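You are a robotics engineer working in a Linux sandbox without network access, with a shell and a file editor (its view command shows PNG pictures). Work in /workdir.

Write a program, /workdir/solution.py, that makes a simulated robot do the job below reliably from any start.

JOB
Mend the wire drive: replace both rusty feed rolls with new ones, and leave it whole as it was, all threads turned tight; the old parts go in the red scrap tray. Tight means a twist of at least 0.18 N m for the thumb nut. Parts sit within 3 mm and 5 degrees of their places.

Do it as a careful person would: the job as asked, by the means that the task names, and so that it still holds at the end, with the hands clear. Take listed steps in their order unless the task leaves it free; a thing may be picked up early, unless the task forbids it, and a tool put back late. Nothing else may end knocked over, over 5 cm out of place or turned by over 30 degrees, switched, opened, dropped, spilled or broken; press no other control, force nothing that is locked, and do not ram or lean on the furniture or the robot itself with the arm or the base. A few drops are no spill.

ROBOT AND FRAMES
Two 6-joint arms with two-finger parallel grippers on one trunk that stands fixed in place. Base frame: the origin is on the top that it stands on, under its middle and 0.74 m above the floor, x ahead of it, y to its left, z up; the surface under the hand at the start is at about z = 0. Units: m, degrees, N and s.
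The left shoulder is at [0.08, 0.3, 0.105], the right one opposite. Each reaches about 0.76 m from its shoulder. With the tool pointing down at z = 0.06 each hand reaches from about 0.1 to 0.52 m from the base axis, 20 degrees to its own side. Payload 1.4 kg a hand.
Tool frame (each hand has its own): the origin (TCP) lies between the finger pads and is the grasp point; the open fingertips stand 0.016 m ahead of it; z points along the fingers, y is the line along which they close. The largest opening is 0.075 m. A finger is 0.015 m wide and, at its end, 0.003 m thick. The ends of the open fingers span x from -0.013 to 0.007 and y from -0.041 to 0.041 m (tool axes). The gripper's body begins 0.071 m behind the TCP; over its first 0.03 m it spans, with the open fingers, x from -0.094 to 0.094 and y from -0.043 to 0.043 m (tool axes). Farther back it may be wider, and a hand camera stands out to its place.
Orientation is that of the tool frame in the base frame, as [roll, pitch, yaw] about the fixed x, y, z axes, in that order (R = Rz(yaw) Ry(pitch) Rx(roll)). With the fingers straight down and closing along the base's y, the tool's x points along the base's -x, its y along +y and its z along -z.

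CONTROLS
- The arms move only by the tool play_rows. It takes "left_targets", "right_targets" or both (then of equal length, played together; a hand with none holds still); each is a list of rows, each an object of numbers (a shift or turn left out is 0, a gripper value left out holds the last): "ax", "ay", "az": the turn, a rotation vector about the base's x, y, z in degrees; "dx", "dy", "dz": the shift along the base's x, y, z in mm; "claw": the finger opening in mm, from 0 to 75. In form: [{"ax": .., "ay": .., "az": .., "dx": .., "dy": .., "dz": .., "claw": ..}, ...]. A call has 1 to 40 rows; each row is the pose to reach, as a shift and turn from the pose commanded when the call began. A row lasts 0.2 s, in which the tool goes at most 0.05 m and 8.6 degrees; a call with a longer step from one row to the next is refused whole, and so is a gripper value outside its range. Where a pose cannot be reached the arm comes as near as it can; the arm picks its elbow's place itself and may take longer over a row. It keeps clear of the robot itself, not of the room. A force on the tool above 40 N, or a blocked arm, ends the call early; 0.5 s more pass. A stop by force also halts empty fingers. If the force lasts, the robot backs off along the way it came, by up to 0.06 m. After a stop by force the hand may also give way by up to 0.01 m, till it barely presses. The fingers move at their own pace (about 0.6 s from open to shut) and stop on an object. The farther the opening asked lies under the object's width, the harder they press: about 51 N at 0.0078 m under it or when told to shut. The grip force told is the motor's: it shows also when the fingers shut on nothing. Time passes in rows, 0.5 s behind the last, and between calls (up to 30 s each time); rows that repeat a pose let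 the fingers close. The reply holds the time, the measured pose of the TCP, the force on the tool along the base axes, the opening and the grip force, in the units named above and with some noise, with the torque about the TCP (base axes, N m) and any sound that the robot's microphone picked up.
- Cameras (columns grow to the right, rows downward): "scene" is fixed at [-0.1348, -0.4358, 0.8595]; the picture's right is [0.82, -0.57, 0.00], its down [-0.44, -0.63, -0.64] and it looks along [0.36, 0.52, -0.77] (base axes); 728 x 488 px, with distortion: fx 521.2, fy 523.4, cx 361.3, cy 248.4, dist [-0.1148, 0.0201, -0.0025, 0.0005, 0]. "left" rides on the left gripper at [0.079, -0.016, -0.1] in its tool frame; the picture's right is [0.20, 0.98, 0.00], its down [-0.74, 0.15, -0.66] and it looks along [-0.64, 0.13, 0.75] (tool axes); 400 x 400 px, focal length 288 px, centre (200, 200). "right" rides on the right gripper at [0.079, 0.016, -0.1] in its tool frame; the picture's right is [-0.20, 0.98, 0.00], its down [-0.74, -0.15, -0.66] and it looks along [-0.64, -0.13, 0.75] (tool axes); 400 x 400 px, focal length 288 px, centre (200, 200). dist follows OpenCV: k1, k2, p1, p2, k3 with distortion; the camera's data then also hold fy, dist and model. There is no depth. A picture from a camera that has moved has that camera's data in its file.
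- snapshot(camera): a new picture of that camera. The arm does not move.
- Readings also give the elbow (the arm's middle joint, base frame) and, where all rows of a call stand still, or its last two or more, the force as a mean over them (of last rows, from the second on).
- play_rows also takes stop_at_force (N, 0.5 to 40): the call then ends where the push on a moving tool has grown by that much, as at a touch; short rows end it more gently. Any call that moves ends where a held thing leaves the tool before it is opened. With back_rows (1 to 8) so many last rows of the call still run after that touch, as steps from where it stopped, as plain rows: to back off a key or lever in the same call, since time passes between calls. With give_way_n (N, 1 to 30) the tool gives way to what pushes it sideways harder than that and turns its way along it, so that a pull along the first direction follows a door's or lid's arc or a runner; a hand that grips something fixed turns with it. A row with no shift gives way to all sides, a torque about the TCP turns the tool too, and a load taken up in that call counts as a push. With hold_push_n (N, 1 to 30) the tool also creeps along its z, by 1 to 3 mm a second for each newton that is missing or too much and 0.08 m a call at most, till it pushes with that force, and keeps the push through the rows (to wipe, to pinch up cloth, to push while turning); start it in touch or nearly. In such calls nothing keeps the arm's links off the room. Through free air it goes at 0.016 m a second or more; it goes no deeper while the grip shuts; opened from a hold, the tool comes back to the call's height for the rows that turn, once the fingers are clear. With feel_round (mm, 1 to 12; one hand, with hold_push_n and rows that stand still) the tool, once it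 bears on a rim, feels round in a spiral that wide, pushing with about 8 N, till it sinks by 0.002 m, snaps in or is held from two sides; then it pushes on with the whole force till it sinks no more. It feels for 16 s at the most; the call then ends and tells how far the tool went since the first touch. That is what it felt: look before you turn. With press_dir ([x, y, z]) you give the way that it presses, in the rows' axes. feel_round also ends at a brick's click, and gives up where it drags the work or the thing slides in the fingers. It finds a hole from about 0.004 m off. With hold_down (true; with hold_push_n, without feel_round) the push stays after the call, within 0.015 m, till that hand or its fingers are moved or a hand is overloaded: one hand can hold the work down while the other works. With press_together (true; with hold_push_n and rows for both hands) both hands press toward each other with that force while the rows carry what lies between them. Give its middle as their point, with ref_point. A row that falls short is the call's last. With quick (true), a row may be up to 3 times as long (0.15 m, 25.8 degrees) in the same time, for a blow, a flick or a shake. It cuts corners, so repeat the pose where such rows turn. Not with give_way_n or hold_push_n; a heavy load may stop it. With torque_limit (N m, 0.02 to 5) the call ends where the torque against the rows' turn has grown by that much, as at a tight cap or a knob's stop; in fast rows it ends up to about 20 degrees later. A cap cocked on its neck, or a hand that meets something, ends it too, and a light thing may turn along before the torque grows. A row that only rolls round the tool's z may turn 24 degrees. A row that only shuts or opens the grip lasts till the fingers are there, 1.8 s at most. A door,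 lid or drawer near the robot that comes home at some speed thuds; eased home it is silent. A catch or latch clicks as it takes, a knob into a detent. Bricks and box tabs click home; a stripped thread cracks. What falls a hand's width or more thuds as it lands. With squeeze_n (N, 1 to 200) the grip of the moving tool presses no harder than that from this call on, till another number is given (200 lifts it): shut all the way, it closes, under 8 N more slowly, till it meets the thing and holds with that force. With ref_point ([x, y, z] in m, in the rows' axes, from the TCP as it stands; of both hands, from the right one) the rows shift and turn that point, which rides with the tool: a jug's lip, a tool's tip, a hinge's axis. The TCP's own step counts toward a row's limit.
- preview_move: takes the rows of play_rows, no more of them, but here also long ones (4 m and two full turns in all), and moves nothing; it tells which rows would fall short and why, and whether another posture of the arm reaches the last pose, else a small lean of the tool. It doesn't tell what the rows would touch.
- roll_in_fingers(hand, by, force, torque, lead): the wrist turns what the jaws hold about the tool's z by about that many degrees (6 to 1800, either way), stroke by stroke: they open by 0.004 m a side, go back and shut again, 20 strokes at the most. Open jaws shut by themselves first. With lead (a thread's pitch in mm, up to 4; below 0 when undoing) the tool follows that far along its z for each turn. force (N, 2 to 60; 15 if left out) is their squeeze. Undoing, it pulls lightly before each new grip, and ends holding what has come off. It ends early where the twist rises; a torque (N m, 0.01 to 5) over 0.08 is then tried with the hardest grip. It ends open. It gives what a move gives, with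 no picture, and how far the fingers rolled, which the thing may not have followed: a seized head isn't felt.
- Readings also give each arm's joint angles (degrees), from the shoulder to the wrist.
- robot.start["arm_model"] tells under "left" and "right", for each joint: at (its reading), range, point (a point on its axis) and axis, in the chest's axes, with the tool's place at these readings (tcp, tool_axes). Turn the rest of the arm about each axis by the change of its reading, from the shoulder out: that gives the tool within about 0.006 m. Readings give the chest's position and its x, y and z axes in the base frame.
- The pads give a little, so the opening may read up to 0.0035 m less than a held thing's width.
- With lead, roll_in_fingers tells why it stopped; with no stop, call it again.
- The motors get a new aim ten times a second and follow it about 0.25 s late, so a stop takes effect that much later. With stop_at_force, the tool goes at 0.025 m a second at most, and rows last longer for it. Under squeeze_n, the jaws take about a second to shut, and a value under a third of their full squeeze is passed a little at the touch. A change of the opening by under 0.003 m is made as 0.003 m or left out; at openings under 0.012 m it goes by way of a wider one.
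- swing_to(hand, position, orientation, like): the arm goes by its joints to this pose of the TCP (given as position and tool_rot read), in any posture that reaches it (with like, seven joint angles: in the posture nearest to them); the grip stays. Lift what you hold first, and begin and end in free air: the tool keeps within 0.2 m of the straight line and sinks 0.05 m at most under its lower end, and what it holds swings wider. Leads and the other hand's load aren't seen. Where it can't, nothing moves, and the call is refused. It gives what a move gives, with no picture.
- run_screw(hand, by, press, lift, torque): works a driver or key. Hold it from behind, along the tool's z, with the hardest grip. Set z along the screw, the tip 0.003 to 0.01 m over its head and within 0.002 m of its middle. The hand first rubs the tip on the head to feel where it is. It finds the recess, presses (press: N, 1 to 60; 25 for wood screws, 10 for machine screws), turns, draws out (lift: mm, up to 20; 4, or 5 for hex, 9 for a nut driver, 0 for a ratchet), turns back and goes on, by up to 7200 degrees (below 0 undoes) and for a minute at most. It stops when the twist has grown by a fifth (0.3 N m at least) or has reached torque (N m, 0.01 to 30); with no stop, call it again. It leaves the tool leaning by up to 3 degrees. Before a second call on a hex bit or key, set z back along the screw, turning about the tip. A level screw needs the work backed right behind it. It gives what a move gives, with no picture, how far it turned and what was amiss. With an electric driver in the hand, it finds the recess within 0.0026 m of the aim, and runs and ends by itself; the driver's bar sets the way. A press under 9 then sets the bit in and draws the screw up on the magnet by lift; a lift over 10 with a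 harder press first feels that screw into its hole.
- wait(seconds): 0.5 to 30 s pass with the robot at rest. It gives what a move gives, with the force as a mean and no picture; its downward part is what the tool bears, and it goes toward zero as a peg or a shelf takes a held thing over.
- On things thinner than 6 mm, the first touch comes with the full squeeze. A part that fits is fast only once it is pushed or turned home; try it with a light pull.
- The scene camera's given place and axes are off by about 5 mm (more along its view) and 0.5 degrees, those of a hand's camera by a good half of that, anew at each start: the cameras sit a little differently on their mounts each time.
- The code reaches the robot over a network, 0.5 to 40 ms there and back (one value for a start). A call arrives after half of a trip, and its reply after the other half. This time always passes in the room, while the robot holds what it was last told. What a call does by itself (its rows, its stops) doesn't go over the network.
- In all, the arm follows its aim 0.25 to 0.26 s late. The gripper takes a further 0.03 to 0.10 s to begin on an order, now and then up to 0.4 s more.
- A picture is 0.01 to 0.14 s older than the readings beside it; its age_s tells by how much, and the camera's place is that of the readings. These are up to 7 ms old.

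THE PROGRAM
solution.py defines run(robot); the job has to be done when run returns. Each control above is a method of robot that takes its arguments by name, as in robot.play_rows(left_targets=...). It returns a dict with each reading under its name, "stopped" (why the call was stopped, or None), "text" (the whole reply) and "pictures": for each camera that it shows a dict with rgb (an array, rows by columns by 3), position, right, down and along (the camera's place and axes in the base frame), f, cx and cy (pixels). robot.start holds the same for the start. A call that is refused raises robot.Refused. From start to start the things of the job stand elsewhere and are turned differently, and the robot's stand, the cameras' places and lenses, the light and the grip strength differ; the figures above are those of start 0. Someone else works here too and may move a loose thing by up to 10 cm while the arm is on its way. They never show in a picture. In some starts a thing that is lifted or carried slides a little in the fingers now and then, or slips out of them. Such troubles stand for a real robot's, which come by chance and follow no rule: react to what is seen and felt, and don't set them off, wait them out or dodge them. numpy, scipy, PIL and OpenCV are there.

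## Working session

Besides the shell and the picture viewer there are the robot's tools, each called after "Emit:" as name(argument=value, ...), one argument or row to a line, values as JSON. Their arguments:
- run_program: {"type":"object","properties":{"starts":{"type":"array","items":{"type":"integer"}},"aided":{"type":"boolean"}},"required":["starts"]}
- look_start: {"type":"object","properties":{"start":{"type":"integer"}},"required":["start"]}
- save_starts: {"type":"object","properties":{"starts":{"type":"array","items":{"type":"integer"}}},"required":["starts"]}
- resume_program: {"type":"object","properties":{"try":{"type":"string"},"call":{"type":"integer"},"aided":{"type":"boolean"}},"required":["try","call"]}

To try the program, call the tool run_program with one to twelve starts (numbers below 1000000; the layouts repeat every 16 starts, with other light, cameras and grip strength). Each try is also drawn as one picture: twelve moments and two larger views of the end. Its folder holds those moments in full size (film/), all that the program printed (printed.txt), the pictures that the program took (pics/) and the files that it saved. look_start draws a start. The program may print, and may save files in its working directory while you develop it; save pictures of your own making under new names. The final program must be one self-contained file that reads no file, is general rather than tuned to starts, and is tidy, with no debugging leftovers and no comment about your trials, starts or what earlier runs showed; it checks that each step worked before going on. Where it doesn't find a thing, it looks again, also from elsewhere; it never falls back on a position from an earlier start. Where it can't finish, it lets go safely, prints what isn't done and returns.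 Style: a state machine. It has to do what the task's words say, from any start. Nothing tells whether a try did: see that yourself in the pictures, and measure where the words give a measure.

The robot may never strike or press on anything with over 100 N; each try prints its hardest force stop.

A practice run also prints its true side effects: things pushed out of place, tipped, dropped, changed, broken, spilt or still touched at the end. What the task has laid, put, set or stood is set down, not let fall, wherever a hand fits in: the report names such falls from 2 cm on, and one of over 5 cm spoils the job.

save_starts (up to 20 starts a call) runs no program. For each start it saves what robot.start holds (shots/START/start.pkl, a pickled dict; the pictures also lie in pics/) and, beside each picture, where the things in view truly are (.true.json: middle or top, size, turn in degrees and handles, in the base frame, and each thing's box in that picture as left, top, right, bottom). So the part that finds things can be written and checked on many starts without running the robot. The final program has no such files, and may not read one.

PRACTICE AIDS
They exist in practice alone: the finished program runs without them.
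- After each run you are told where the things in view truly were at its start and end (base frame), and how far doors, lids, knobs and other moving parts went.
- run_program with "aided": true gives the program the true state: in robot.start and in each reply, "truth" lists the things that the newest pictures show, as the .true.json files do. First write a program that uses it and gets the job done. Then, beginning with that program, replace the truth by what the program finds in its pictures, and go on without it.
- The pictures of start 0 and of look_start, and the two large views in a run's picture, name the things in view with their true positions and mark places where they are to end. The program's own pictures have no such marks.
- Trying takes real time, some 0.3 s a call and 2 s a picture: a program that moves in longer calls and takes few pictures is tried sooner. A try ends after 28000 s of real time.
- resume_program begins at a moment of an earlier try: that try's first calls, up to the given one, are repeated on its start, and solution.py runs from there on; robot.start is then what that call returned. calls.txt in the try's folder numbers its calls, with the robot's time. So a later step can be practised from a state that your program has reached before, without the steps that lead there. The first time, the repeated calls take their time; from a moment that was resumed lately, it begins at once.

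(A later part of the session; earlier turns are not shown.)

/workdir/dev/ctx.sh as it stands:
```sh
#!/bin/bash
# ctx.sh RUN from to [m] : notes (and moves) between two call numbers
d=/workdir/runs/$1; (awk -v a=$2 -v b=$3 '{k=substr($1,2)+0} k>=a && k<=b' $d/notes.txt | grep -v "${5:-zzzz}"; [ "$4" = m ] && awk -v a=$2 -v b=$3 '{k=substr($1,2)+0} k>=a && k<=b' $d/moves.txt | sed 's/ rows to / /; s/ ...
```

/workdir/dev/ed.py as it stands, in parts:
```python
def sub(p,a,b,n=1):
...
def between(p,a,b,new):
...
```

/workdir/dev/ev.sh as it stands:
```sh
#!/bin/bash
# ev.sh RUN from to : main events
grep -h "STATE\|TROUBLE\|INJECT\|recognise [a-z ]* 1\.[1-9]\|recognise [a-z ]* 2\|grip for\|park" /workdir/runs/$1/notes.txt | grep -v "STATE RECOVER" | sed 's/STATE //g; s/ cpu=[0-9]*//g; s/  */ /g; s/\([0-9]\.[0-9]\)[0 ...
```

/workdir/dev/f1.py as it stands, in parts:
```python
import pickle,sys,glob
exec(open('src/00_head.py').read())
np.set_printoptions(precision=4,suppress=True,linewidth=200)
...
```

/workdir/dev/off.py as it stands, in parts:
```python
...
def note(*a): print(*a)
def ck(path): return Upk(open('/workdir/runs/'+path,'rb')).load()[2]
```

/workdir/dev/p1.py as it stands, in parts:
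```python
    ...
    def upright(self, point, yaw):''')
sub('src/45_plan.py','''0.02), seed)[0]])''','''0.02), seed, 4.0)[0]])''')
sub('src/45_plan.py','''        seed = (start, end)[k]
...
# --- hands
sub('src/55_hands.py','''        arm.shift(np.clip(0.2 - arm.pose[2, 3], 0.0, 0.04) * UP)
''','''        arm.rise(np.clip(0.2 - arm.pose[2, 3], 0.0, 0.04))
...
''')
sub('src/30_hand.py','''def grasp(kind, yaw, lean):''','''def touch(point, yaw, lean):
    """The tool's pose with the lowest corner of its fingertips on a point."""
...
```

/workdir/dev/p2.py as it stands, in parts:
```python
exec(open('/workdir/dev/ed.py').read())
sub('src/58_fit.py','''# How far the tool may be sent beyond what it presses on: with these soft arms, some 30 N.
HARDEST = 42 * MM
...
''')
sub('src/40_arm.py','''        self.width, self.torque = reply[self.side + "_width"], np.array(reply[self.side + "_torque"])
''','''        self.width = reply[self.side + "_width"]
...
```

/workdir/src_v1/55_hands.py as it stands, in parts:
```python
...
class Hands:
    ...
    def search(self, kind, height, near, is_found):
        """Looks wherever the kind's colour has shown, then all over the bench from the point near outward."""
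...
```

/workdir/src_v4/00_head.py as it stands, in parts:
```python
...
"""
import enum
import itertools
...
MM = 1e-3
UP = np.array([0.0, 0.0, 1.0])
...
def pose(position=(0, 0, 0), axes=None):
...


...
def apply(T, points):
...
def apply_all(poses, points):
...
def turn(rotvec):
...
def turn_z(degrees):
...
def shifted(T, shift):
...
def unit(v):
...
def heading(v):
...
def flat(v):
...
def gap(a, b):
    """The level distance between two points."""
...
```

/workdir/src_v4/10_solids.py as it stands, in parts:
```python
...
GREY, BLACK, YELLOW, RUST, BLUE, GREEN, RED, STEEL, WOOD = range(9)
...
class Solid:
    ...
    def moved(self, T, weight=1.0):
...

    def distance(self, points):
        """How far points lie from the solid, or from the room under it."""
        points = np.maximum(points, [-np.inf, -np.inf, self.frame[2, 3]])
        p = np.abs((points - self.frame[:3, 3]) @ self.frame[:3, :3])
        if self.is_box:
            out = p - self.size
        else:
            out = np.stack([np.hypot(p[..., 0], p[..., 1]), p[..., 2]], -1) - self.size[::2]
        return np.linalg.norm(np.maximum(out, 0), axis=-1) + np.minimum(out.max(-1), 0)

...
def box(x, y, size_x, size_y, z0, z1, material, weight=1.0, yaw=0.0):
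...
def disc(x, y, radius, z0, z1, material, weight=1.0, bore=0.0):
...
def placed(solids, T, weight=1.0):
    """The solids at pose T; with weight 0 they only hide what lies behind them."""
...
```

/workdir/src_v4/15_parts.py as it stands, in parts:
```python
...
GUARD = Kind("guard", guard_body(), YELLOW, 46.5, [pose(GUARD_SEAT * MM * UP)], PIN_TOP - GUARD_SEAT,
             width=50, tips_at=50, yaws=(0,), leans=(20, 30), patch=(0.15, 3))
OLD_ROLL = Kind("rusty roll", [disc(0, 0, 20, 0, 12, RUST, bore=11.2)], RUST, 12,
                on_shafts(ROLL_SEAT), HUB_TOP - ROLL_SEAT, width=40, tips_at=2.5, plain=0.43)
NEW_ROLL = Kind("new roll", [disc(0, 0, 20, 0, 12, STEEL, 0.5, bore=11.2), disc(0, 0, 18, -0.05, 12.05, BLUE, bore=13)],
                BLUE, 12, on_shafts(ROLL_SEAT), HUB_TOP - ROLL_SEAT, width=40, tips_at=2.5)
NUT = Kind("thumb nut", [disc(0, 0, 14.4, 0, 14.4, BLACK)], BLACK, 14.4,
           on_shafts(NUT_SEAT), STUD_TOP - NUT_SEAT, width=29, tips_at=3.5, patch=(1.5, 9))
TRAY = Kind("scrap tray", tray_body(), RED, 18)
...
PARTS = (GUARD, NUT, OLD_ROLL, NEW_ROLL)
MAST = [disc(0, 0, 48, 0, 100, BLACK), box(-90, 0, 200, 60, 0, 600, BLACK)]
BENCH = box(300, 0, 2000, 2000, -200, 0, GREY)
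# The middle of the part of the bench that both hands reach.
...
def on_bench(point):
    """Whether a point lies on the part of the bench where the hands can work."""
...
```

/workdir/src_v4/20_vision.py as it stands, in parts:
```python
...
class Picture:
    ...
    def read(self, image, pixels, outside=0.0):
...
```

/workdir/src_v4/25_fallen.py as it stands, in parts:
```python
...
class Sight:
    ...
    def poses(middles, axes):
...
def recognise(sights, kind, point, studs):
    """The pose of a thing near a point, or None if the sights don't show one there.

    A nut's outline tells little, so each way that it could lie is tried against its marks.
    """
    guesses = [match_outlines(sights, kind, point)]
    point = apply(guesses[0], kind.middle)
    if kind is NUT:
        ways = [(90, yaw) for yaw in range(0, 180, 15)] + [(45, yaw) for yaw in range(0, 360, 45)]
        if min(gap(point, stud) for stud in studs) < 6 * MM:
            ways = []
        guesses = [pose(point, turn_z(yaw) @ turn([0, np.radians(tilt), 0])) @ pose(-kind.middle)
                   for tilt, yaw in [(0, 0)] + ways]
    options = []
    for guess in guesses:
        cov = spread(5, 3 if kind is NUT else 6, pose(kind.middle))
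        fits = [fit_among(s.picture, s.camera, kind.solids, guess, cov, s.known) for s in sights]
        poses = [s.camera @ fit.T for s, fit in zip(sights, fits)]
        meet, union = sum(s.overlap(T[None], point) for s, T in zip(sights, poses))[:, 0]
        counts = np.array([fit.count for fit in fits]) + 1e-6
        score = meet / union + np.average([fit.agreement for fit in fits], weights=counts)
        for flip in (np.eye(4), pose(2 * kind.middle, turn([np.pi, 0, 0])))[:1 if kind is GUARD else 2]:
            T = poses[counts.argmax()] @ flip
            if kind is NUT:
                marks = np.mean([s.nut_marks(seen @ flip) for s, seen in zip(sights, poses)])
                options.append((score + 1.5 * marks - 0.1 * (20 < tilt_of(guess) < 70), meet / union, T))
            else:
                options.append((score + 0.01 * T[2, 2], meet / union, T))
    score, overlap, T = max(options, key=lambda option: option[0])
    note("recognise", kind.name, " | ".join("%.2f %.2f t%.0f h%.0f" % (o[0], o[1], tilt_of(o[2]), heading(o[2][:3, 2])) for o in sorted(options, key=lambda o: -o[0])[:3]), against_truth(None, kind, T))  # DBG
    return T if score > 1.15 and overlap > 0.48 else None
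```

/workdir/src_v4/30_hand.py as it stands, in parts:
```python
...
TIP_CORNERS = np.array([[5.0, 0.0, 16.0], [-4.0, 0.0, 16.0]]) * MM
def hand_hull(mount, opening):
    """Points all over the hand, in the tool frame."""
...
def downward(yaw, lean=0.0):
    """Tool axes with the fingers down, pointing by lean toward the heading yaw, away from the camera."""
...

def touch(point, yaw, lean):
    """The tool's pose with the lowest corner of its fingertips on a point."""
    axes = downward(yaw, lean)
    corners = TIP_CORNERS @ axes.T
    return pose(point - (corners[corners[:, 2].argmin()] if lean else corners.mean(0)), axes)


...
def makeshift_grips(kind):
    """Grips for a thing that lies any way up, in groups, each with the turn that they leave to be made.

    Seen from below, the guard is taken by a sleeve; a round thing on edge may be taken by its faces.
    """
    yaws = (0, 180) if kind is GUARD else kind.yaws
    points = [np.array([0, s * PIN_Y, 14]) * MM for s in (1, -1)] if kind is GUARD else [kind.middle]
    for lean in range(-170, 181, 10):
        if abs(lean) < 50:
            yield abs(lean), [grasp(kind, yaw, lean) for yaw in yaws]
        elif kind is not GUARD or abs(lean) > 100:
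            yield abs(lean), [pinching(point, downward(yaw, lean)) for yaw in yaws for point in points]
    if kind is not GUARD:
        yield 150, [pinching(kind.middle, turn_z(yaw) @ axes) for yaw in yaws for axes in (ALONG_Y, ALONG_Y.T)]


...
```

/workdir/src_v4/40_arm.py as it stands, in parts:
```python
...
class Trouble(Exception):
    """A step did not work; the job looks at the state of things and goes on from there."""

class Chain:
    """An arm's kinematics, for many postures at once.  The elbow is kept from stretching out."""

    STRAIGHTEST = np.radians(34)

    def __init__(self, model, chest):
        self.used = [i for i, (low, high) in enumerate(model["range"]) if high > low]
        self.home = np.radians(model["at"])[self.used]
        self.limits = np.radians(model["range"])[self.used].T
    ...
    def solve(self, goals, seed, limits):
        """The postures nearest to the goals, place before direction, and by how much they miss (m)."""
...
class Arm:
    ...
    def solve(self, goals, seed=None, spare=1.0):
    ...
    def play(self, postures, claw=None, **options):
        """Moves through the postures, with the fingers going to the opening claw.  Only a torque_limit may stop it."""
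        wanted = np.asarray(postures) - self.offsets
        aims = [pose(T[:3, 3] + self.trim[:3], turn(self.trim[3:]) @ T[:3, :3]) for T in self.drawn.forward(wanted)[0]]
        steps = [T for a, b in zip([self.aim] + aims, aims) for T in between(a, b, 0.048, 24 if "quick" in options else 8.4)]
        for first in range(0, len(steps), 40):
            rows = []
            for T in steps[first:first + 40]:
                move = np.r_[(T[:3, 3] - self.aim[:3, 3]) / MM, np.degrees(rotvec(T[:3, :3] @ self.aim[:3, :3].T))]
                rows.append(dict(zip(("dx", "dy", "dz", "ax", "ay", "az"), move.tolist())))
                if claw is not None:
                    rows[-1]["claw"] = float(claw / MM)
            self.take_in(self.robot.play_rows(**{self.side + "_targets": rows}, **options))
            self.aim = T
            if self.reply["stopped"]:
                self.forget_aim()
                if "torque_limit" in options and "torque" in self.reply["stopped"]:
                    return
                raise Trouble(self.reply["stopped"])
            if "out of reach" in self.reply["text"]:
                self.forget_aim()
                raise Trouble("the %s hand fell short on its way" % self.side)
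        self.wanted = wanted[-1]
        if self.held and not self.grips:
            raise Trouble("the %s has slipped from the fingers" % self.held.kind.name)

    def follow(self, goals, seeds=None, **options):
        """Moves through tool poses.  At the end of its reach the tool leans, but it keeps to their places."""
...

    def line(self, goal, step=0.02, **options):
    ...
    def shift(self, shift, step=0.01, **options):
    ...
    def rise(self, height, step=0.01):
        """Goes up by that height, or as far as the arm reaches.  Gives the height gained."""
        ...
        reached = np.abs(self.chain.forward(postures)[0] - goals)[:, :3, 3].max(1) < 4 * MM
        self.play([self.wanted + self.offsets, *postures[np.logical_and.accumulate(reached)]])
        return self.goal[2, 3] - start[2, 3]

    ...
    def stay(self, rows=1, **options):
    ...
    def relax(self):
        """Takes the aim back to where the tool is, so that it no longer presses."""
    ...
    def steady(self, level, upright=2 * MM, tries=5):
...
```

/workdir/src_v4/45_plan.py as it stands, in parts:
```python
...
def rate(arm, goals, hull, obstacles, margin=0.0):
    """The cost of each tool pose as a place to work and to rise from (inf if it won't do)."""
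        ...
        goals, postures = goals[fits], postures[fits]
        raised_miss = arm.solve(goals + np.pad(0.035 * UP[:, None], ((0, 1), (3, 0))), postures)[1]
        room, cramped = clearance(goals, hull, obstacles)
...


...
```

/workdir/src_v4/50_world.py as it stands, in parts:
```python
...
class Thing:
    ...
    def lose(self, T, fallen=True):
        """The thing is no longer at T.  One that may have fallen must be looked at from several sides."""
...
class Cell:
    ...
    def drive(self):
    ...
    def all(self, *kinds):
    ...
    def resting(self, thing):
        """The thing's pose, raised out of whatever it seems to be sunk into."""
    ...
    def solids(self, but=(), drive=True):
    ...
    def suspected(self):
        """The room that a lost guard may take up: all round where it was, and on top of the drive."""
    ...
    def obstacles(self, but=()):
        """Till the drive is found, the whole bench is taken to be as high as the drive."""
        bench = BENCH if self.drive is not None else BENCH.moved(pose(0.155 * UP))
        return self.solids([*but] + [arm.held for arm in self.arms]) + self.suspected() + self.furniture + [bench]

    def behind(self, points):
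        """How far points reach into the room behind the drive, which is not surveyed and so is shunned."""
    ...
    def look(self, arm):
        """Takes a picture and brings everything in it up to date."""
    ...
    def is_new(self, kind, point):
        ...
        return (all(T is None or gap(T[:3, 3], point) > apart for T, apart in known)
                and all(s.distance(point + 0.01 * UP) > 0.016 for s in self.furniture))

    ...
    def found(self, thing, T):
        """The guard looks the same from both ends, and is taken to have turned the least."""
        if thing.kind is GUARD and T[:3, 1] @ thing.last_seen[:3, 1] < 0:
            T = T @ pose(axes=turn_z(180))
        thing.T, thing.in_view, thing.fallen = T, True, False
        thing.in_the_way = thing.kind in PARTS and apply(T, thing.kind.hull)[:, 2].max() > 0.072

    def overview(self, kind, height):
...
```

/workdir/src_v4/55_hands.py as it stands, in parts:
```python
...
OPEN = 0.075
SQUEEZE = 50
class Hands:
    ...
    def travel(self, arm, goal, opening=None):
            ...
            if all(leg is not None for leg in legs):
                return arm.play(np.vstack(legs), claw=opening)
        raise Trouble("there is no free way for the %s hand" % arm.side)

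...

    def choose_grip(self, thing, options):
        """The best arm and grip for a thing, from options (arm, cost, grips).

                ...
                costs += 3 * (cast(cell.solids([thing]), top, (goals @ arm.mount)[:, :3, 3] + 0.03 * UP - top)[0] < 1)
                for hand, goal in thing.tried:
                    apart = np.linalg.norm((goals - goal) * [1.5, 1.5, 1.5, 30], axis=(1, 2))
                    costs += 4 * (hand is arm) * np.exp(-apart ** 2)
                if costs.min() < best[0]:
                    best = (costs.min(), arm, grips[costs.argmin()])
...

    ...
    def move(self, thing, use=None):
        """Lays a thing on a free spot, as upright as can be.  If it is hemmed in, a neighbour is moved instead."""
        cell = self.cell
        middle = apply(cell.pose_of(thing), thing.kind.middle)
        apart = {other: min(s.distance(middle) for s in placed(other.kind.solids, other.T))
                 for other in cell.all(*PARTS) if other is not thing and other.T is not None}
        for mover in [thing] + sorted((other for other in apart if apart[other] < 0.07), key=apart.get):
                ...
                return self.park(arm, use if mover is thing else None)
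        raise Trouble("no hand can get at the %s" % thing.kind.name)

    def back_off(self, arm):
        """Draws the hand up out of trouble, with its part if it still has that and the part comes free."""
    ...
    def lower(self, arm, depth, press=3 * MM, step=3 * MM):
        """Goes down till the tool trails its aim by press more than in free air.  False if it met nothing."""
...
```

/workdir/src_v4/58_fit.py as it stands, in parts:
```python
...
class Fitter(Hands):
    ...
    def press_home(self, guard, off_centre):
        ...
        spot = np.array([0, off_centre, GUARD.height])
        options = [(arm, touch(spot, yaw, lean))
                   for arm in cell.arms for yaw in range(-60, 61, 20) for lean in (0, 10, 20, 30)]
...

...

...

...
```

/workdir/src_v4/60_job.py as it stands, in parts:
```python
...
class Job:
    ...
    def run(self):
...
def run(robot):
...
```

```bash
cd /workdir && grep -n "furniture" src_v3/*.py src_v2/*.py | cut -c1-190; dev/ctx.sh 032_start168 308 330 - "drive\|locate [gstpn]" | head -30; dev/ev.sh 032_start173 | cut -c1-120 | head -70 | tail -52
```

```text
src_v3/50_world.py:43:    def furniture(self):
src_v3/50_world.py:93:        return self.solids([*but] + [arm.held for arm in self.arms]) + self.suspected() + self.furniture + [bench]
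src_v3/50_world.py:116:        return Sight(picture, arm.camera, kind, self.solids() + self.furniture)
src_v3/50_world.py:230:                and all(s.distance(point + 0.01 * UP) > 0 for s in self.furniture))
src_v3/55_hands.py:74:        unseen = unseen[np.all([s.distance(unseen) > 0 for s in cell.solids() + cell.furniture], axis=0)]
src_v2/50_world.py:43:    def furniture(self):
src_v2/50_world.py:93:        return self.solids([*but] + [arm.held for arm in self.arms]) + self.suspected() + self.furniture + [bench]
src_v2/50_world.py:116:        return Sight(picture, arm.camera, kind, self.solids() + self.furniture)
src_v2/50_world.py:220:                and all(s.distance(point + 0.01 * UP) > 0 for s in self.furniture))
src_v2/55_hands.py:74:        unseen = unseen[np.all([s.distance(unseen) > 0 for s in cell.solids() + cell.furniture], axis=0)]
#308 STATE FIND_PARTS t=535 cpu=65
#310 search rusty roll [256.8 255.3 9.6] 3 342
#314 search rusty roll [244.2 2. 12. ] 2 331
#316 search rusty roll [143.7 267.6 12. ] 1 318
#319 search rusty roll [220. 240. 12.] 0 297
#322 search rusty roll [260. 200. 12.] 0 296
#324 search rusty roll [340. 240. 12.] 0 292
#326 search rusty roll [300. 160. 12.] 0 285
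#328 search rusty roll [180. 160. 12.] 0 283
#330 search rusty roll [340. 360. 12.] 0 280
#0 INJECT budget 3
#0 PREPARE t=0
#0 FIND_DRIVE t=0
#20 FIND_PARTS t=54
#38 FIND_PARTS t=126
#83 GUARD_OFF t=277
#83 grip for guard 1.1 (right, r20, w20, h-1, 0.05)
#95 park guard [ 220. -520. 0.] -90.3 tilt 0
#96 INJECT guard travel [ 342. -323.6 174.3]
#98 TROUBLE GUARD_OFF injected slip
#103 FIND_PARTS t=309
#113 recognise guard 1.81 0.98 t179 h-163 at [ 417. -399.5 35.2] tilt 179 err [-20. -0.5 2.2] t180
#113 FIND_PARTS t=335
#296 grip for guard 14.5 (right, r140, w41, h-55, 0.015)
#299 TROUBLE FIND_PARTS the guard cant be made out
#303 FIND_PARTS t=843
#313 recognise guard 1.82 0.98 t179 h-85 at [ 418.7 -400.7 34.8] tilt 179 err [-18.3 -1.7 1.8] t180
#313 FIND_PARTS t=863
#522 grip for guard 17.6 (right, r140, w41, h-55, 0.015)
#550 park guard [ 220. -480. 0.] -119.6 tilt 101
#565 FIND_PARTS t=1470
#575 recognise guard 1.76 0.95 t1 h46 at [ 242.4 -440.2 8. ] tilt 1 err [-20.6 -1.2 -25. ] t180
#575 NUT_OFF t=1492
#646 park nut [ 140. -560. 0.] -73.8 tilt 0
#658 NUT_OFF t=1629
#740 park nut [140. -40. 0.] 73.3 tilt 0
#752 SCRAP_ROLL t=1764
#752 grip for rusty roll 3.2 (left, r10, w10, h-61, 0.04)
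#768 INJECT rusty roll travel [337.1 -3.7 194.5]
#770 TROUBLE SCRAP_ROLL injected slip
#775 FIND_PARTS t=1798
#792 recognise rusty roll 1.52 0.86 t6 h-19 at [402.1 121.3 12.2] tilt 6 err [-18.9 1.3 6.2] t0
#792 SCRAP_ROLL t=1863
#792 grip for rusty roll 4.1 (left, r10, w10, h-89, 0.04)
#807 INJECT rusty roll travel [371.3 217. 95.9]
#809 TROUBLE SCRAP_ROLL injected slip
#814 FIND_PARTS t=1890
#824 recognise rusty roll 1.55 0.84 t7 h176 at [369.3 214.7 8.4] tilt 7 err [-15.7 -0.3 -1.6] t0
#824 SCRAP_ROLL t=1913
#824 grip for rusty roll 5.3 (left, r30, w30, h-70, 0.04)
#849 ROLL_ON t=1949
#849 grip for new roll 3.0 (right, r10, w10, h-19, 0.04)
```

```bash
cd /workdir && python3 - <<'E'
import re,glob,numpy as np
for f in sorted(glob.glob('runs/02[0-9]_*/notes.txt')+glob.glob('runs/03[0-2]_*/notes.txt')):
    out=[]
    for l in open(f):
        m=re.search(r'(locate|recognise) ([a-z ]+) ([\d.]+) ([\d.]+) .*at \[([^\]]*)\]',l)
        if m:
            p=np.array(m.group(5).split(),float)
            d=min(np.hypot(p[0]-80,abs(p[1])-300)-50,np.hypot(p[0],p[1])-48)
            if d<18 and float(m.group(3))>0.48: out.append(l.strip()[:130])
    if out: print(f,len(out)); print('\n'.join(out[:3]))
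E
```

```text
runs/026_start10/notes.txt 1
#143 locate thumb nut 0.60 5 at [  98.  -292.4   10.4] tilt 8 err [-206.  -159.4 -100.6] t0
runs/026_start12/notes.txt 1
#294 locate thumb nut 0.50 7 at [ 106.3 -304.9   20.2] tilt 37 err [-197.7 -237.9  -95.8] t0
runs/026_start7/notes.txt 1
#141 locate thumb nut 0.80 8 at [ 54.7 -29.4   6.9] tilt 11 err [-249.3  -96.4 -104.1] t0
runs/027_start66/notes.txt 4
#1146 recognise thumb nut 0.81 0.51 t180 h-177 | 0.76 0.51 t0 h3 | 0.72 0.47 t89 h162 at [ 57.  -25.7  39.3] tilt 180 err [-147.  
#1549 recognise thumb nut 0.86 0.47 t180 h17 | 0.75 0.47 t0 h-163 | 0.70 0.37 t90 h-55 at [ 52.4 -29.4  47.4] tilt 180 err [-151.6
#2516 recognise thumb nut 1.34 0.54 t134 h135 | 1.07 0.56 t133 h179 | 1.03 0.56 t132 h92 at [ 58.7 -20.    8.1] tilt 134 err [-145
runs/027_start67/notes.txt 5
#776 recognise thumb nut 0.84 0.39 t91 h-75 | 0.79 0.48 t180 h143 | 0.78 0.40 t91 h-61 at [56.3 -8.7  9.1] tilt 91 err [-247.7  -4
#807 recognise thumb nut 0.93 0.58 t135 h-90 | 0.87 0.49 t180 h-109 | 0.72 0.48 t135 h-45 at [50.8 -3.8 -1.1] tilt 135 err [-253.2
#1036 locate thumb nut 0.57 15 at [ 54.1 -14.7   5.3] tilt 40 err [-249.9  -47.7 -104.7] t0
runs/027_start68/notes.txt 9
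#298 recognise thumb nut 0.87 0.52 t134 h180 | 0.85 0.52 t134 h135 | 0.84 0.59 t133 h91 at [48.  -9.1  3.1] tilt 134 err [  75.  -
#512 recognise thumb nut 1.22 0.51 t134 h135 | 1.04 0.50 t133 h179 | 0.87 0.49 t135 h-136 at [ 44.4 -12.5   2.2] tilt 134 err [  7
#765 locate thumb nut 0.57 10 at [ 47.8 -21.8   7.3] tilt 0 err [  74.8 -235.8   -6.7] t90
runs/029_start119/notes.txt 1
#507 locate thumb nut 0.54 10 at [  9.3 -59.9  10.9] tilt 0
runs/032_start168/notes.txt 1
#500 locate rusty roll 0.54 32 at [143.2 283.5   4.7] tilt 0 err [-0.8  0.5 -1.3] t0
```

```bash
cd /workdir && cat dev/ed.py && cat > dev/e1.py <<'E'
exec(open('/workdir/dev/ed.py').read())
sub('src/10_solids.py','''    def distance(self, points):
        """How far points lie from the solid, or from the room under it."""
        points = np.maximum(points, [-np.inf, -np.inf, self.frame[2, 3]])
''','''    def distance(self, points, under=True):
        """How far points lie from the solid; with under, the room under it counts as solid too."""
        points = np.maximum(points, [-np.inf, -np.inf, self.frame[2, 3] if under else -np.inf])
''')
sub('src/50_world.py','''        """Till the drive is found, the whole bench is taken to be as high as the drive."""
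        bench = BENCH if self.drive is not None else BENCH.moved(pose(0.155 * UP))
        return self.solids([*but] + [arm.held for arm in self.arms]) + self.suspected() + self.furniture + [bench]
''','''        """Till the drive is found, the whole bench is taken to be as high as the drive."""
        bench = BENCH if self.drive is not None else BENCH.moved(pose(0.155 * UP))
        robot = MAST + [solid for arm in self.arms for solid in placed(ROUND_FOOT, pose(arm.foot))]
        return self.solids([*but] + [arm.held for arm in self.arms]) + self.suspected() + robot + [bench]
''')
sub('src/15_parts.py','''BENCH = box(''','''# The room round an arm's foot, out of which the robot keeps its hands.
ROUND_FOOT = [disc(0, 0, 58, 0, 350, BLACK), box(0, 0, 96, 216, 0, 48, BLACK)]
BENCH = box(''')
sub('src/50_world.py','''s.distance(point + 0.01 * UP) > 0.016 for s''','''s.distance(point + 0.01 * UP) > 0.016 * (kind is NUT) for s''')
sub('src/50_world.py','''        """The guard looks the same from both ends, and is taken to have turned the least."""
''','''        """The guard looks the same from both ends, and is taken to have turned the least.

        A part is in the way if it lies on the drive, and the guard also if it lies at the tray.
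        """
''')
sub('src/50_world.py','''        thing.in_the_way = thing.kind in PARTS and apply(T, thing.kind.hull)[:, 2].max() > 0.072
''','''        points, tray = apply(T, thing.kind.hull), self.all(TRAY)[0]
        at_tray = tray.T is not None and min(s.distance(points).min() for s in placed(TRAY.solids, tray.T)) < 0.03
        thing.in_the_way = thing.kind in PARTS and points[:, 2].max() > 0.072 or thing.kind is GUARD and at_tray
''')
sub('src/30_hand.py','''        if abs(lean) < 50:
''','''        if -50 < lean < (90 if kind is GUARD else 50):
''')
sub('src/40_arm.py','''class Chain:''','''class FellShort(Trouble):
    """An arm did not go all the way: a joint is at its end, or it would meet the robot itself."""


class Chain:''')
sub('src/40_arm.py','''raise Trouble("the %s hand fell short''','''raise FellShort("the %s hand fell short''')
sub('src/40_arm.py','''        self.play([self.wanted + self.offsets, *postures[np.logical_and.accumulate(reached)]])
''','''        with contextlib.suppress(FellShort):
            self.play([self.wanted + self.offsets, *postures[np.logical_and.accumulate(reached)]])
''')
sub('src/40_arm.py','''    def follow(self, goals''','''    def go(self, postures, claw=None):
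        """Moves along a way.  Where the arm falls short, it goes a little way back."""
        try:
            self.play(postures, claw)
        except FellShort:
            gone = np.abs(postures - self.posture).max(1).argmin()
            self.play(postures[gone::-1][:5])
            raise

    def follow(self, goals''')
sub('src/55_hands.py','''return arm.play(np.vstack(legs), claw=opening)''','''return arm.go(np.vstack([arm.posture, *legs]), opening)''')
sub('src/00_head.py','import enum','import contextlib\nimport enum')
E
python3 dev/e1.py; sed -n 1,40p src/00_head.py; dev/ctx.sh 032_start173 550 578 - "drive" | cut -c1-150
```

```text
def sub(p,a,b,n=1):
    p='/workdir/'+p; s=open(p).read(); assert a in s,(p,a); open(p,'w').write(s.replace(a,b) if n==0 else s.replace(a,b,n))
def between(p,a,b,new):
    p='/workdir/'+p; s=open(p).read(); i=s.index(a); j=s.index(b,i+1) if b else len(s); open(p,'w').write(s[:i]+new+s[j:])
"""Replace the two feed rolls of the wire drive.

The program is a state machine (see Job at the end).  The hand cameras are the
measuring instruments: solid models of the drive and of its parts are fitted to
the edges in their pictures, which gives the true pose of the hand beside the
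drive and of whatever the hand is about to take or already holds.
"""
import contextlib
import enum
import itertools
import re

import cv2
import numpy as np
from scipy import ndimage
from scipy.spatial.transform import Rotation

MM = 1e-3
UP = np.array([0.0, 0.0, 1.0])


# ---------------------------------------------------------------------------
# Poses (4 x 4 matrices)
# ---------------------------------------------------------------------------

def pose(position=(0, 0, 0), axes=None):
    T = np.eye(4)
    T[:3, 3] = position
    if axes is not None:
        T[:3, :3] = axes
    return T


def inv(T):
    return pose(-T[:3, :3].T @ T[:3, 3], T[:3, :3].T)


def apply(T, points):
    return np.asarray(points) @ T[:3, :3].T + T[:3, 3]

#550 grip 0.81 179 [0.3 -1.1 0.5 -0.5 -0.4 -0.2]
#550 park guard [220. -480. 0.] -119.61304893817662 tilt 101
#552 grip 0.81 179 [-1.1 -0.1 4. -0.1 -1. -0.1]
#556 lower z 63.7 lag [-0.7 0.9 0.9] F [0.4, -0.1, -0.8]
#557 lower z 61.7 lag [-1. 0.2 1.9] F [1.0, -5.0, -0.2]
#558 lower z 59.0 lag [0. 0.4 2.2] F [-0.5, 1.4, -0.1]
#559 lower z 56.0 lag [-0.2 0.3 2.2] F [0.3, 0.1, 0.7]
#560 lower z 54.0 lag [0.2 1. 3.1] F [0.0, 1.3, 0.4]
#561 lower z 52.8 lag [0.1 1.8 5. ] F [0.2, 0.1, 0.1]
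#561 set down at [204.2 -505.6 41.8]
#565 STATE FIND_PARTS t=1470 cpu=245
#567 search guard [204.2 -505.6 23.2] 3 348
#571 locate new roll 0.84 42 at [374.1 -416.4 0.2] tilt 0 err [-17.9 -0.4 -5.8] t0
#573 locate new roll 0.75 41 at [341.3 -297.5 10.8] tilt 0 err [-15.7 2.5 -7.2] t0
#573 locate peg board 0.71 52 at [303. -291.5 9.7] tilt 0 err [-19. -0.5 -0.3] t0
#575 locate new roll 0.83 32 at [374.1 -416.6 -0.9] tilt 0 err [-17.9 -0.6 -6.9] t0
#575 recognise guard 1.76 0.95 t1 h46 at [242.4 -440.2 8. ] tilt 1 err [-20.6 -1.2 -25. ] t180
#575 STATE NUT_OFF t=1492 cpu=253
#575 stroke right -100 100
#577 locate new roll 0.81 27 at [343.2 -305.1 14.3] tilt 0 err [-13.8 -5.1 -3.7] t0
```

```bash
cd /workdir && cat > dev/e2.py <<'E'
exec(open('/workdir/dev/ed.py').read())
sub('src/25_fallen.py','''    A nut's outline tells little, so each way that it could lie is tried against its marks.
''','''    A nut's outline tells little, so each way that it could lie is tried against its marks.
    The guard's plate looks alike from both sides, so it is tried either way up.
''')
sub('src/25_fallen.py','''    if kind is NUT:
        ways =''','''    if kind is GUARD:
        guesses.append(guesses[0] @ pose(2 * kind.top * UP, turn([0, np.pi, 0])))
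    elif kind is NUT:
        ways =''')
sub('src/25_fallen.py','''weights=counts)
''','''weights=counts)
        score += 20 * min(0.0, apply(poses[counts.argmax()], kind.hull)[:, 2].min() + 0.015)
''')
sub('src/55_hands.py','''        """Lays a thing on a free spot, as upright as can be.  If it is hemmed in, a neighbour is moved instead."""
''','''        """Lays a thing on a free spot, as upright as can be.

        If it is hemmed in, a neighbour is moved instead; failing that, it is dragged into the open.
        """
''')
sub('src/55_hands.py','''        raise Trouble("no hand can get at the %s" % thing.kind.name)

''','''        self.drag(thing)

    def choose_drag(self, thing):
        """The best arm to drag a thing, the pose of its shut fingers on the thing, and the way to go."""
        cell = self.cell
        points, solids = apply(cell.resting(thing), thing.kind.hull), cell.solids([thing]) + cell.furniture
        middle, best = points.mean(0), (np.inf, None, None, None)
        for out, share, arm in itertools.product(range(0, 360, 20), (0.25, 0.7), cell.arms):
            way = turn_z(out) @ [0.06, 0, 0]
            spot = flat(middle + share * (points[(points @ way).argmax()] - middle)) + points[:, 2].max() * UP
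            goals = np.array([touch(spot, turn(np.radians(slant) * unit(np.cross(UP, way))) @ downward(yaw))
                              for slant in (0, 15, 25, 35, 45) for yaw in range(0, 360, 20)])
            before, room, after = (np.min([s.distance(p, under=False).min(-1) for s in solids], axis=0)
                                   for p in (points, apply_all(goals, hand_hull(arm.mount, 0.0)), points + way / 3))
            if after > min(before, 0.0) and on_bench(middle + 1.5 * way):
                costs = cell.rate(arm, goals + np.pad(way[:, None], ((0, 1), (3, 0))), 0.0, [thing]) + 3 * share
                costs += 4 * np.exp(-room / 0.008) + 3 * np.exp(-after / 0.015) + self.vain(thing, arm, goals)
                costs[(room < 5 * MM) | (arm.solve(goals, arm.chain.home)[1] > 0.3 * MM)] = np.inf
                if costs.min() < best[0]:
                    best = (costs.min(), arm, goals[costs.argmin()], way)
        note("drag", thing.kind.name, best[0], best[1] and (best[1].side, best[2][:3, 3] / MM, best[2][:3, 2] * 100, heading(-best[2][:3, 0]), best[3] / MM))  # DBG
        if best[1] is None:
            raise Trouble("no hand can get at the %s" % thing.kind.name)
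        return best[1:]

    def drag(self, thing):
        """Reaches in over a loose thing, presses lightly on it with the shut fingertips, and draws it out."""
        cell, T = self.cell, thing.T
        arm, goal, way = self.choose_drag(thing)
        thing.tried.append((arm, goal))
        self.travel(arm, shifted(goal, way + 0.035 * UP), OPEN)
        cell.look(arm)
        if thing.T is None or gap(thing.T[:3, 3], T[:3, 3]) > 0.015:
            raise Trouble("the %s is not where it was" % thing.kind.name)
        over = shifted(goal, (thing.T - T)[:3, 3] + 7 * MM * UP)
        arm.stay(claw=0, squeeze_n=SQUEEZE)
        arm.line(shifted(over, way))
        arm.steady(2 * MM)
        try:
            arm.line(over, 0.01)
            arm.steady(1 * MM, tries=2)
            self.lower(arm, 0.015)
        finally:
            thing.lose(shifted(T, way))
            arm.shift(way, 0.006)
        arm.relax()
        arm.rise(0.04)

''')
sub('src/55_hands.py','''    def choose_grip(self, thing, options):''','''    def vain(self, thing, arm, goals):
        """The cost of tool poses for being near those that have been tried on a thing in vain."""
        return sum(4 * np.exp(-np.linalg.norm((goals - goal) * [1.5, 1.5, 1.5, 30], axis=(1, 2)) ** 2)
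                   for hand, goal in thing.tried if hand is arm)

    def choose_grip(self, thing, options):''')
sub('src/55_hands.py','''                for hand, goal in thing.tried:
                    apart = np.linalg.norm((goals - goal) * [1.5, 1.5, 1.5, 30], axis=(1, 2))
                    costs += 4 * (hand is arm) * np.exp(-apart ** 2)
''','''                costs += self.vain(thing, arm, goals)
''')
sub('src/30_hand.py','''def touch(point, yaw, lean):
    """The tool's pose with the lowest corner of its fingertips on a point."""
    axes = downward(yaw, lean)
    corners = TIP_CORNERS @ axes.T
    return pose(point - (corners[corners[:, 2].argmin()] if lean else corners.mean(0)), axes)
''','''def touch(point, axes):
    """The tool's pose with the lowest part of its shut fingertips on a point."""
    corners = TIP_CORNERS @ axes.T
    return pose(point - corners[corners[:, 2] < corners[:, 2].min() + 0.5 * MM].mean(0), axes)
''')
sub('src/58_fit.py','touch(spot, yaw, lean))','touch(spot, downward(yaw, lean)))')
E
python3 dev/e2.py; sed -n 40,108p src/00_head.py; cat > dev/t23.py <<'E'
exec(open('/workdir/dev/off.py').read())
job=ck('032_start167/ck_339.pkl'); cell,hands=job.cell,job.hands
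roll=[r for r in cell.all(NEW_ROLL) if gap(r.T[:3,3],[0.264,0.017,0])<0.03][0]
t=time.time(); hands.choose_drag(roll); print(time.time()-t)
job=ck('032_start165/ck_111.pkl'); cell,hands=job.cell,job.hands; g=job.guard
hands.choose_grip(g, [(arm, max(lean - 30, 0) / 10 + lean / 50, grips) for lean, grips in makeshift_grips(GUARD) for arm in cell.arms])
hands.choose_drag(g)
job=ck('032_start168/ck_500.pkl'); cell,hands=job.cell,job.hands; g=[r for r in cell.all(OLD_ROLL) if r.T is not None][0]
hands.choose_grip(g, [(arm, max(lean - 30, 0) / 10 + lean / 50, grips) for lean, grips in makeshift_grips(g.kind) for arm in cell.arms])
hands.choose_drag(g)
E
python3 dev/t23.py
```

```text
def apply_all(poses, points):
    return points @ poses[:, :3, :3].transpose(0, 2, 1) + poses[:, None, :3, 3]


def turn(rotvec):
    return Rotation.from_rotvec(rotvec).as_matrix()


def turn_z(degrees):
    return turn(np.radians(degrees) * UP)


def rotvec(axes):
    return Rotation.from_matrix(axes).as_rotvec()


def small(v):
    """The pose of a shift v[:3] and a turn v[3:]."""
    return pose(v[:3], turn(v[3:]))


def unsmall(T):
    return np.r_[T[:3, 3], rotvec(T[:3, :3])]


def shifted(T, shift):
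    return pose(T[:3, 3] + shift, T[:3, :3])


def turned_about(T, point, axes):
    return pose(point + axes @ (T[:3, 3] - point), axes @ T[:3, :3])


def unit(v):
    return v / np.maximum(np.linalg.norm(v, axis=-1, keepdims=True), 1e-12)


def turn_between(a, b):
    """The shortest turn that takes direction a to direction b."""
    axis = np.cross(a, b)
    return turn(unit(axis) * np.arctan2(np.linalg.norm(axis), a @ b))


def angle_between(a, b):
    return np.degrees(np.arctan2(np.linalg.norm(np.cross(a, b)), a @ b))


def tilt_of(T):
    return angle_between(T[:3, 2], UP)


def heading(v):
    return np.degrees(np.arctan2(v[1], v[0]))


def wrap(degrees, period=360.0):
    return (degrees + period / 2) % period - period / 2


def flat(v):
    return np.array([v[0], v[1], 0.0])


def gap(a, b):
    """The level distance between two points."""
    return float(np.hypot(a[0] - b[0], a[1] - b[1]))

drag new roll 5.246432411775346 ('right', array([249.5,  11.7,  32.7]), array([ 54.2,  45.5, -70.7]), np.float64(107.7923457014035), array([-46. , -38.6,   0. ]))
8.367277383804321
grip for guard 8.260310585240367 ('right', 'rel lean 60', 'world lean 10', 'heading -39', 0.05)
drag guard 1.6402868023944976 ('right', array([ 417.2, -327.5,  101.8]), array([ 24.3,  -8.9, -96.6]), np.float64(0.6468964870464697), array([-56.4,  20.5,   0. ]))
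grip for rusty roll 5.039647286019681 ('left', 'rel lean 20', 'world lean 20', 'heading 42', 0.04)
drag rusty roll 1.818890908923441 ('left', array([148.9, 273.5,  26.9]), array([ -7.3,  41.6, -90.6]), np.float64(19.079467473282108), array([ 10.4, -59.1,   0. ]))
```

```bash
cd /workdir && cat > dev/e3.py <<'E'
exec(open('/workdir/dev/ed.py').read())
between('src/55_hands.py','    def choose_drag(self, thing):','        note("drag"','''    def choose_drag(self, thing):
        """The best arm to drag a thing, the pose of its shut fingers on the thing, and the way to go."""
        cell = self.cell
        points, solids = apply(cell.resting(thing), thing.kind.hull), cell.solids([thing]) + cell.furniture
        level = points[:, 2].max()
        upper = points[points[:, 2] > level - 0.01]
        middle, best = upper.mean(0), (np.inf, None, None, None)

        def room(places):
            return np.min([s.distance(places, under=False).min(-1) for s in solids], axis=0)

        for out, share, arm in itertools.product(range(0, 360, 20), (0.25, 0.7), cell.arms):
            way = turn_z(out) @ [0.06, 0, 0]
            if room(points + way / 3) > min(room(points), 0.0) and on_bench(middle + 1.5 * way):
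                spot = flat(middle + share * (upper[(upper @ way).argmax()] - middle)) + level * UP
                goals = np.array([touch(spot, turn(np.radians(slant) * unit(np.cross(UP, way))) @ downward(yaw))
                                  for slant in (0, 15, 25, 35, 45) for yaw in range(0, 360, 20)])
                spare = room(apply_all(goals, hand_hull(arm.mount, 0.0)))
                costs = cell.rate(arm, pose(way) @ goals, 0.0, [thing]) + self.vain(thing, arm, goals)
                costs += 3 * share + 4 * np.exp(-spare / 0.008) + 4 * np.exp(-room(points + way) / 0.03)
                costs[(spare < 5 * MM) | (arm.solve(goals, arm.chain.home)[1] > 0.3 * MM)] = np.inf
                if costs.min() < best[0]:
                    best = (costs.min(), arm, goals[costs.argmin()], way)
''')
sub('src/45_plan.py','goals + np.pad(0.035 * UP[:, None], ((0, 1), (3, 0)))','pose(0.035 * UP) @ goals')
E
python3 dev/e3.py; python3 dev/t23.py; cat > dev/x9.py <<'E'
def experiment(job):
    """Runs a few states only."""
    import os
    stop=[int(open('/workdir/dev/nstates.txt').read())]
    global checkpoint
    ck0=checkpoint
    def checkpoint(j):
        ck0(j); stop[0]-=1
        if stop[0]<0: raise SystemError('enough')
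    if not hasattr(job.cell,'overviewed'): job.cell.overviewed=[]
    job.run()
E
echo 4 > dev/nstates.txt; dev/mk.sh x9
```

```text
drag new roll 4.565670913573981 ('right', array([249.1,  10.9,  32.7]), array([ 54.2,  45.5, -70.7]), np.float64(107.7923457014035), array([-46. , -38.6,   0. ]))
7.37949013710022
grip for guard 8.260310585240367 ('right', 'rel lean 60', 'world lean 10', 'heading -39', 0.05)
drag guard 2.1114269383473845 ('right', array([ 400. , -339.4,  101.1]), array([   0.,    0., -100.]), np.float64(-0.0), array([-10.4,  59.1,   0. ]))
grip for rusty roll 5.039647286019681 ('left', 'rel lean 20', 'world lean 20', 'heading 42', 0.04)
drag rusty roll 2.539512164748541 ('left', array([148.9, 273.5,  26.9]), array([ -7.3,  41.6, -90.6]), np.float64(19.079467473282108), array([ 10.4, -59.1,   0. ]))
```

Emit:
resume_program(
  try="032_start167",
  call=339,
  aided=true,
)

```text
start 167: the program ran to its end; ended at 906 s after 187 calls; force stops 0; side effects: none; picture: runs/035_start167/film.png
truly, at the start (base frame, m): new feed roll middle [0.236, -0.023, 0.006], turned 72.0 degrees; new feed roll middle [0.114, -0.113, 0.006], turned 166.0 degrees; roll guard middle [0.288, 0.1, 0.111], turned -90.0 degrees; scrap top [0.37, 0.4, 0.004], turned -90.0 degrees; red scrap tray middle [0.37, 0.4, 0.015], turned -90.0 degrees; peg board middle [0.3, -0.17, 0.01], turned -90.0 degrees; leaflet middle [0.622, 0.18, 0.133], turned -76.0 degrees
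truly, at the end (base frame, m): new feed roll middle [0.304, 0.133, 0.096], turned 107.0 degrees; new feed roll middle [0.304, 0.067, 0.096], turned 106.0 degrees; thumb nut middle [0.164, 0.542, 0.009], turned -98.0 degrees; thumb nut middle [0.304, 0.133, 0.116], turned 66.0 degrees; roll guard middle [0.277, 0.392, 0.033], turned -97.0 degrees; rusty feed roll middle [0.368, 0.429, 0.01], turned -10.0 degrees; rusty feed roll middle [0.369, 0.369, 0.01], turned 30.0 degrees; scrap top [0.37, 0.4, 0.004], turned -90.0 degrees; red scrap tray middle [0.37, 0.4, 0.015], turned -90.0 degrees; leaflet middle [0.622, 0.18, 0.133], turned -76.0 degrees; peg board middle [0.3, -0.17, 0.01], turned -90.0 degrees
restored (np.float64(9.99999999999994e-05), '/workdir/runs/032_start167/ck_339.pkl', 339)
Traceback (most recent call last):
  File "solution.py", line 2526, in run
    (globals().get('experiment') or Job.run)(job)
    ~~~~~~~~~~~~~~~~~~~~~~~~~~~~~~~~~~~~~~~~^^^^^
  File "solution.py", line 2539, in experiment
    job.run()
    ~~~~~~~^^
  File "solution.py", line 2252, in run
    checkpoint(self)  # DBG
    ~~~~~~~~~~^^^^^^
  File "solution.py", line 2537, in checkpoint
    if stop[0]<0: raise SystemError('enough')
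                  ^^^^^^^^^^^^^^^^^^^^^^^^^^^
SystemError: enough
```

```bash
cd /workdir && dev/ev.sh 035_start167; dev/ctx.sh 035_start167 339 372 m "drive\|locate [gstp]" | cut -c1-150
```

```text
#343 ROLL_ON t=621
#343 grip for new roll inf None
#343 grip for new roll inf None
#369 recognise new roll 1.74 0.91 t12 h-115 at [265.2 17.5 7.6] tilt 12 err [-0.8 -2.5 -2.4] t12
#369 grip for new roll inf None
#369 grip for new roll inf None
#398 recognise new roll 1.72 0.87 t1 h55 at [262.6 2.2 2.4] tilt 1 err [-0.4 0.2 -3.6] t0
#398 grip for new roll 8.1 (right, r40, w39, h57, 0.04)
#447 ROLL_ON t=808
#447 grip for new roll 4.2 (left, r10, w10, h-11, 0.04)
#487 NUT_ON t=861
#487 grip for nut 1.6 (left, r0, w0, h-91, 0.029)
#526 TIGHTEN t=906
#339 STATE RECOVER t=618 cpu=1
#340 r 1 [-0.2 0. 3.7 0.1 -0.3 0.3] | p [206.4 28.5 135.6] j [65.1 15.8 83. 73.2 101.8 66.2] w 75.0 F [4.6, 7.3, 3.6]
#341 r 1 [0. 0. 0. 0. 0. -0. 75.] | p [206.9 28.8 135.4] j [65. 15.8 83. 73.1 101.7 66.2] w 75.0 F [-0.1, 1.1, -0.3]
#342 r 6 [-0.5 -1.1 39.8 0. -0. 0. ] | p [206.4 25.9 175.2] j [64.9 16.5 73. 82.2 101.7 66. ] w 75.0 F [-1.1, -4.0, -3.8]
#343 locate new roll 0.81 47 at [264.4 14.2 6. ] tilt 1 err [0.4 -3.8 -4. ] t12
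#343 STATE ROLL_ON t=621 cpu=2
#343 grip for new roll inf None
#343 grip for new roll inf None
#343 drag new roll 4.689013935624757 ('left', array([256.3, 11.9, 28.8]), array([39.7, 14.5, -90.6]), np.float64(-138.1197673275948), array([-56.4, -2
#344 r 23 [58.5 -523. 50.2 -3.3 -6.9 -44.8] | p [266.4 -496. 223.3] j [-44.7 -3.4 85.2 76.9 88.5 2.4] w 75.0 F [1.9, -1.3, 1.6]
#345 l 31 [-54.4 -491.8 -159.4 -54.5 -33.8 164.4 75. ] | p [202.2 -0.1 65.2] j [81.7 23.1 97.5 65.5 112.5 -55.7] w 75.0 F [0.0, 0.0, 2.2]
#346 locate new roll 0.77 46 at [264.8 12. 3.7] tilt 1 err [0.8 -6. -6.3] t12
#347 l 1 [0. 0. 0. 0. 0. 0. 0.] | p [201.8 0.9 63.9] j [81.7 23.3 97.6 65.6 112.5 -55.5] w 0.0 F [-0.1, -0.3, 1.5]
#348 l 2 [0.4 -2.2 -30.3 0. -0. -0. ] | p [202.1 -1.6 33.8] j [81.7 25.8 101.1 59.4 112.5 -55.4] w 0.0 F [-0.7, 0.1, 2.2]
#349 l 1 [1.5 1. -1.7 0.2 -0.2 -0.1] | p [204. -1.1 31.8] j [81.4 26. 101.3 58.9 112.5 -55.6] w 0.0 F [0.0, -0.3, 1.7]
#350 l 6 [55.8 19.9 -0.5 -0.3 0.1 -0.1] | p [258. 15.3 30.4] j [72.2 24. 104.4 53.6 112.9 -65.9] w 0.0 F [0.0, -2.4, 0.5]
#351 l 1 [1.5 3.4 0. 0.2 -0.2 -0. ] | p [258.8 16.4 30.6] j [72. 23.5 105. 53. 112.9 -66.2] w 0.0 F [-1.5, -4.1, 0.9]
#352 l 1 [0.8 2.5 0. 0.6 -0.2 0.1] | p [259.1 16.3 30.5] j [72. 23.2 105.5 52.4 112.9 -66.4] w 0.0 F [-0.5, -6.7, 0.9]
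#353 lower z 32.5 lag [-0.9 -3.2 2. ] F [-1.9, -3.3, 2.2]
#353 l 1 [0. -0. -3. -0. -0. -0.] | p [259. 16.3 30.1] j [72. 23.2 105.5 52.3 112.9 -66.4] w 0.0 F [-1.9, -3.3, 2.2]
#354 lower z 31.7 lag [-0.1 -2.8 4.1] F [-4.5, 3.9, 2.7]
#354 l 1 [0.7 2.6 -3. 0.8 -0.1 0.3] | p [259.8 16.7 29.2] j [72. 23.2 105.8 51.9 113.3 -66.5] w 0.0 F [-4.5, 3.9, 2.7]
#355 lower z 31.3 lag [0.1 -3.4 6.8] F [-2.2, -3.7, 5.8]
#355 l 1 [0. -0. -3. -0. -0. -0.] | p [260. 16.1 28.8] j [72.1 23.3 105.9 51.7 113.3 -66.5] w 0.0 F [-2.2, -3.7, 5.8]
#356 l 11 [-55.8 -19.9 0.6 0.3 -0.1 0.1] | p [210. 7.9 22.7] j [80.6 26.5 103.5 57.3 113.7 -56.3] w 0.0 F [0.0, 2.0, 0.3]
#357 l 1 [6. 8.2 0. 1.3 -0.7 0.3] | p [213.6 14.2 23.2] j [79.9 26.6 103.9 58.1 114. -56.5] w 0.0 F [-0.1, -3.2, 0.4]
#358 l 6 [-0. 0. 39.9 -0. -0. -0. ] | p [212.9 16.5 58.8] j [80.1 23.5 99.8 65.9 114.2 -56.5] w 0.0 F [0.1, 0.0, -2.0]
#359 l 31 [44.6 475.5 160.8 55.6 38. -162.6] | p [257.7 492.5 220.3] j [-45.2 -2.8 84.9 79.4 88.8 1.5] w 0.0 F [4.4, 2.8, 4.4]
#360 search new roll [208.1 -6.2 6. ] 1 337
#361 l 40 [-32.7 -481.6 -44.3 40.1 20.4 -171.3 75. ] | p [224.6 9.6 179.1] j [72.6 15.2 77.3 84.3 101.6 -58.9] w 75.0 F [0.1, -2.4, 1.4]
#362 l 7 [-26. -19.6 -89.5 10.4 3.5 -5.4 75. ] | p [199.8 -9.7 91.6] j [77.4 25.4 84.4 77.6 101. -60.2] w 75.0 F [-0.1, -1.4, 1.1]
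#363 locate new roll 0.84 44 at [109.5 -119.8 4.1] tilt 0 err [-4.5 -6.8 -1.9] t0
#364 l 20 [24.9 79.3 32.6 -29.3 5.4 78.4 75. ] | p [225.4 69.5 120.8] j [53. -0.5 105.3 61.7 86.3 -5.3] w 75.0 F [1.9, -1.5, 2.7]
#366 l 18 [-14.9 -50.6 7.8 2.1 -0.3 60.3 75. ] | p [209.9 18.7 129.9] j [61. 8.4 93.4 71.5 101.4 61.6] w 75.0 F [2.5, -2.9, 1.7]
#368 l 20 [26.3 50. -0.7 -2. -0.6 -60.2 75. ] | p [236.9 69.2 128.5] j [51.5 0.4 102.6 62.8 86.5 -6.3] w 75.0 F [0.6, -1.4, 3.3]
#369 recognise new roll 1.74 0.91 t12 h-115 | 1.72 0.91 t168 h65 at [265.2 17.5 7.6] tilt 12 err [-0.8 -2.5 -2.4] t12
#369 grip for new roll inf None
#369 grip for new roll inf None
#369 drag new roll 4.841522155827405 ('right', array([266.5, 0.2, 31.6]), array([12.3, 69.6, -70.7]), np.float64(-2.8929238895534652), array([-10.4, -
#370 l 23 [20.3 423.5 92. -0.8 -5.3 104.5] | p [256.5 492.7 216.9] j [-45.7 -4. 86.9 77.8 88.1 0.6] w 75.0 F [0.3, 1.3, -0.7]
#371 r 21 [-4.9 440.9 -145.9 47.1 -6. 52. 75. ] | p [260.4 -59.1 81.2] j [27.7 -8.5 137.3 17.1 54.3 40.1] w 75.0 F [0.2, -0.9, 1.8]
#372 locate new roll 0.84 69 at [266.4 21.1 6.3] tilt 12 err [0.4 1.1 -3.7] t12
```

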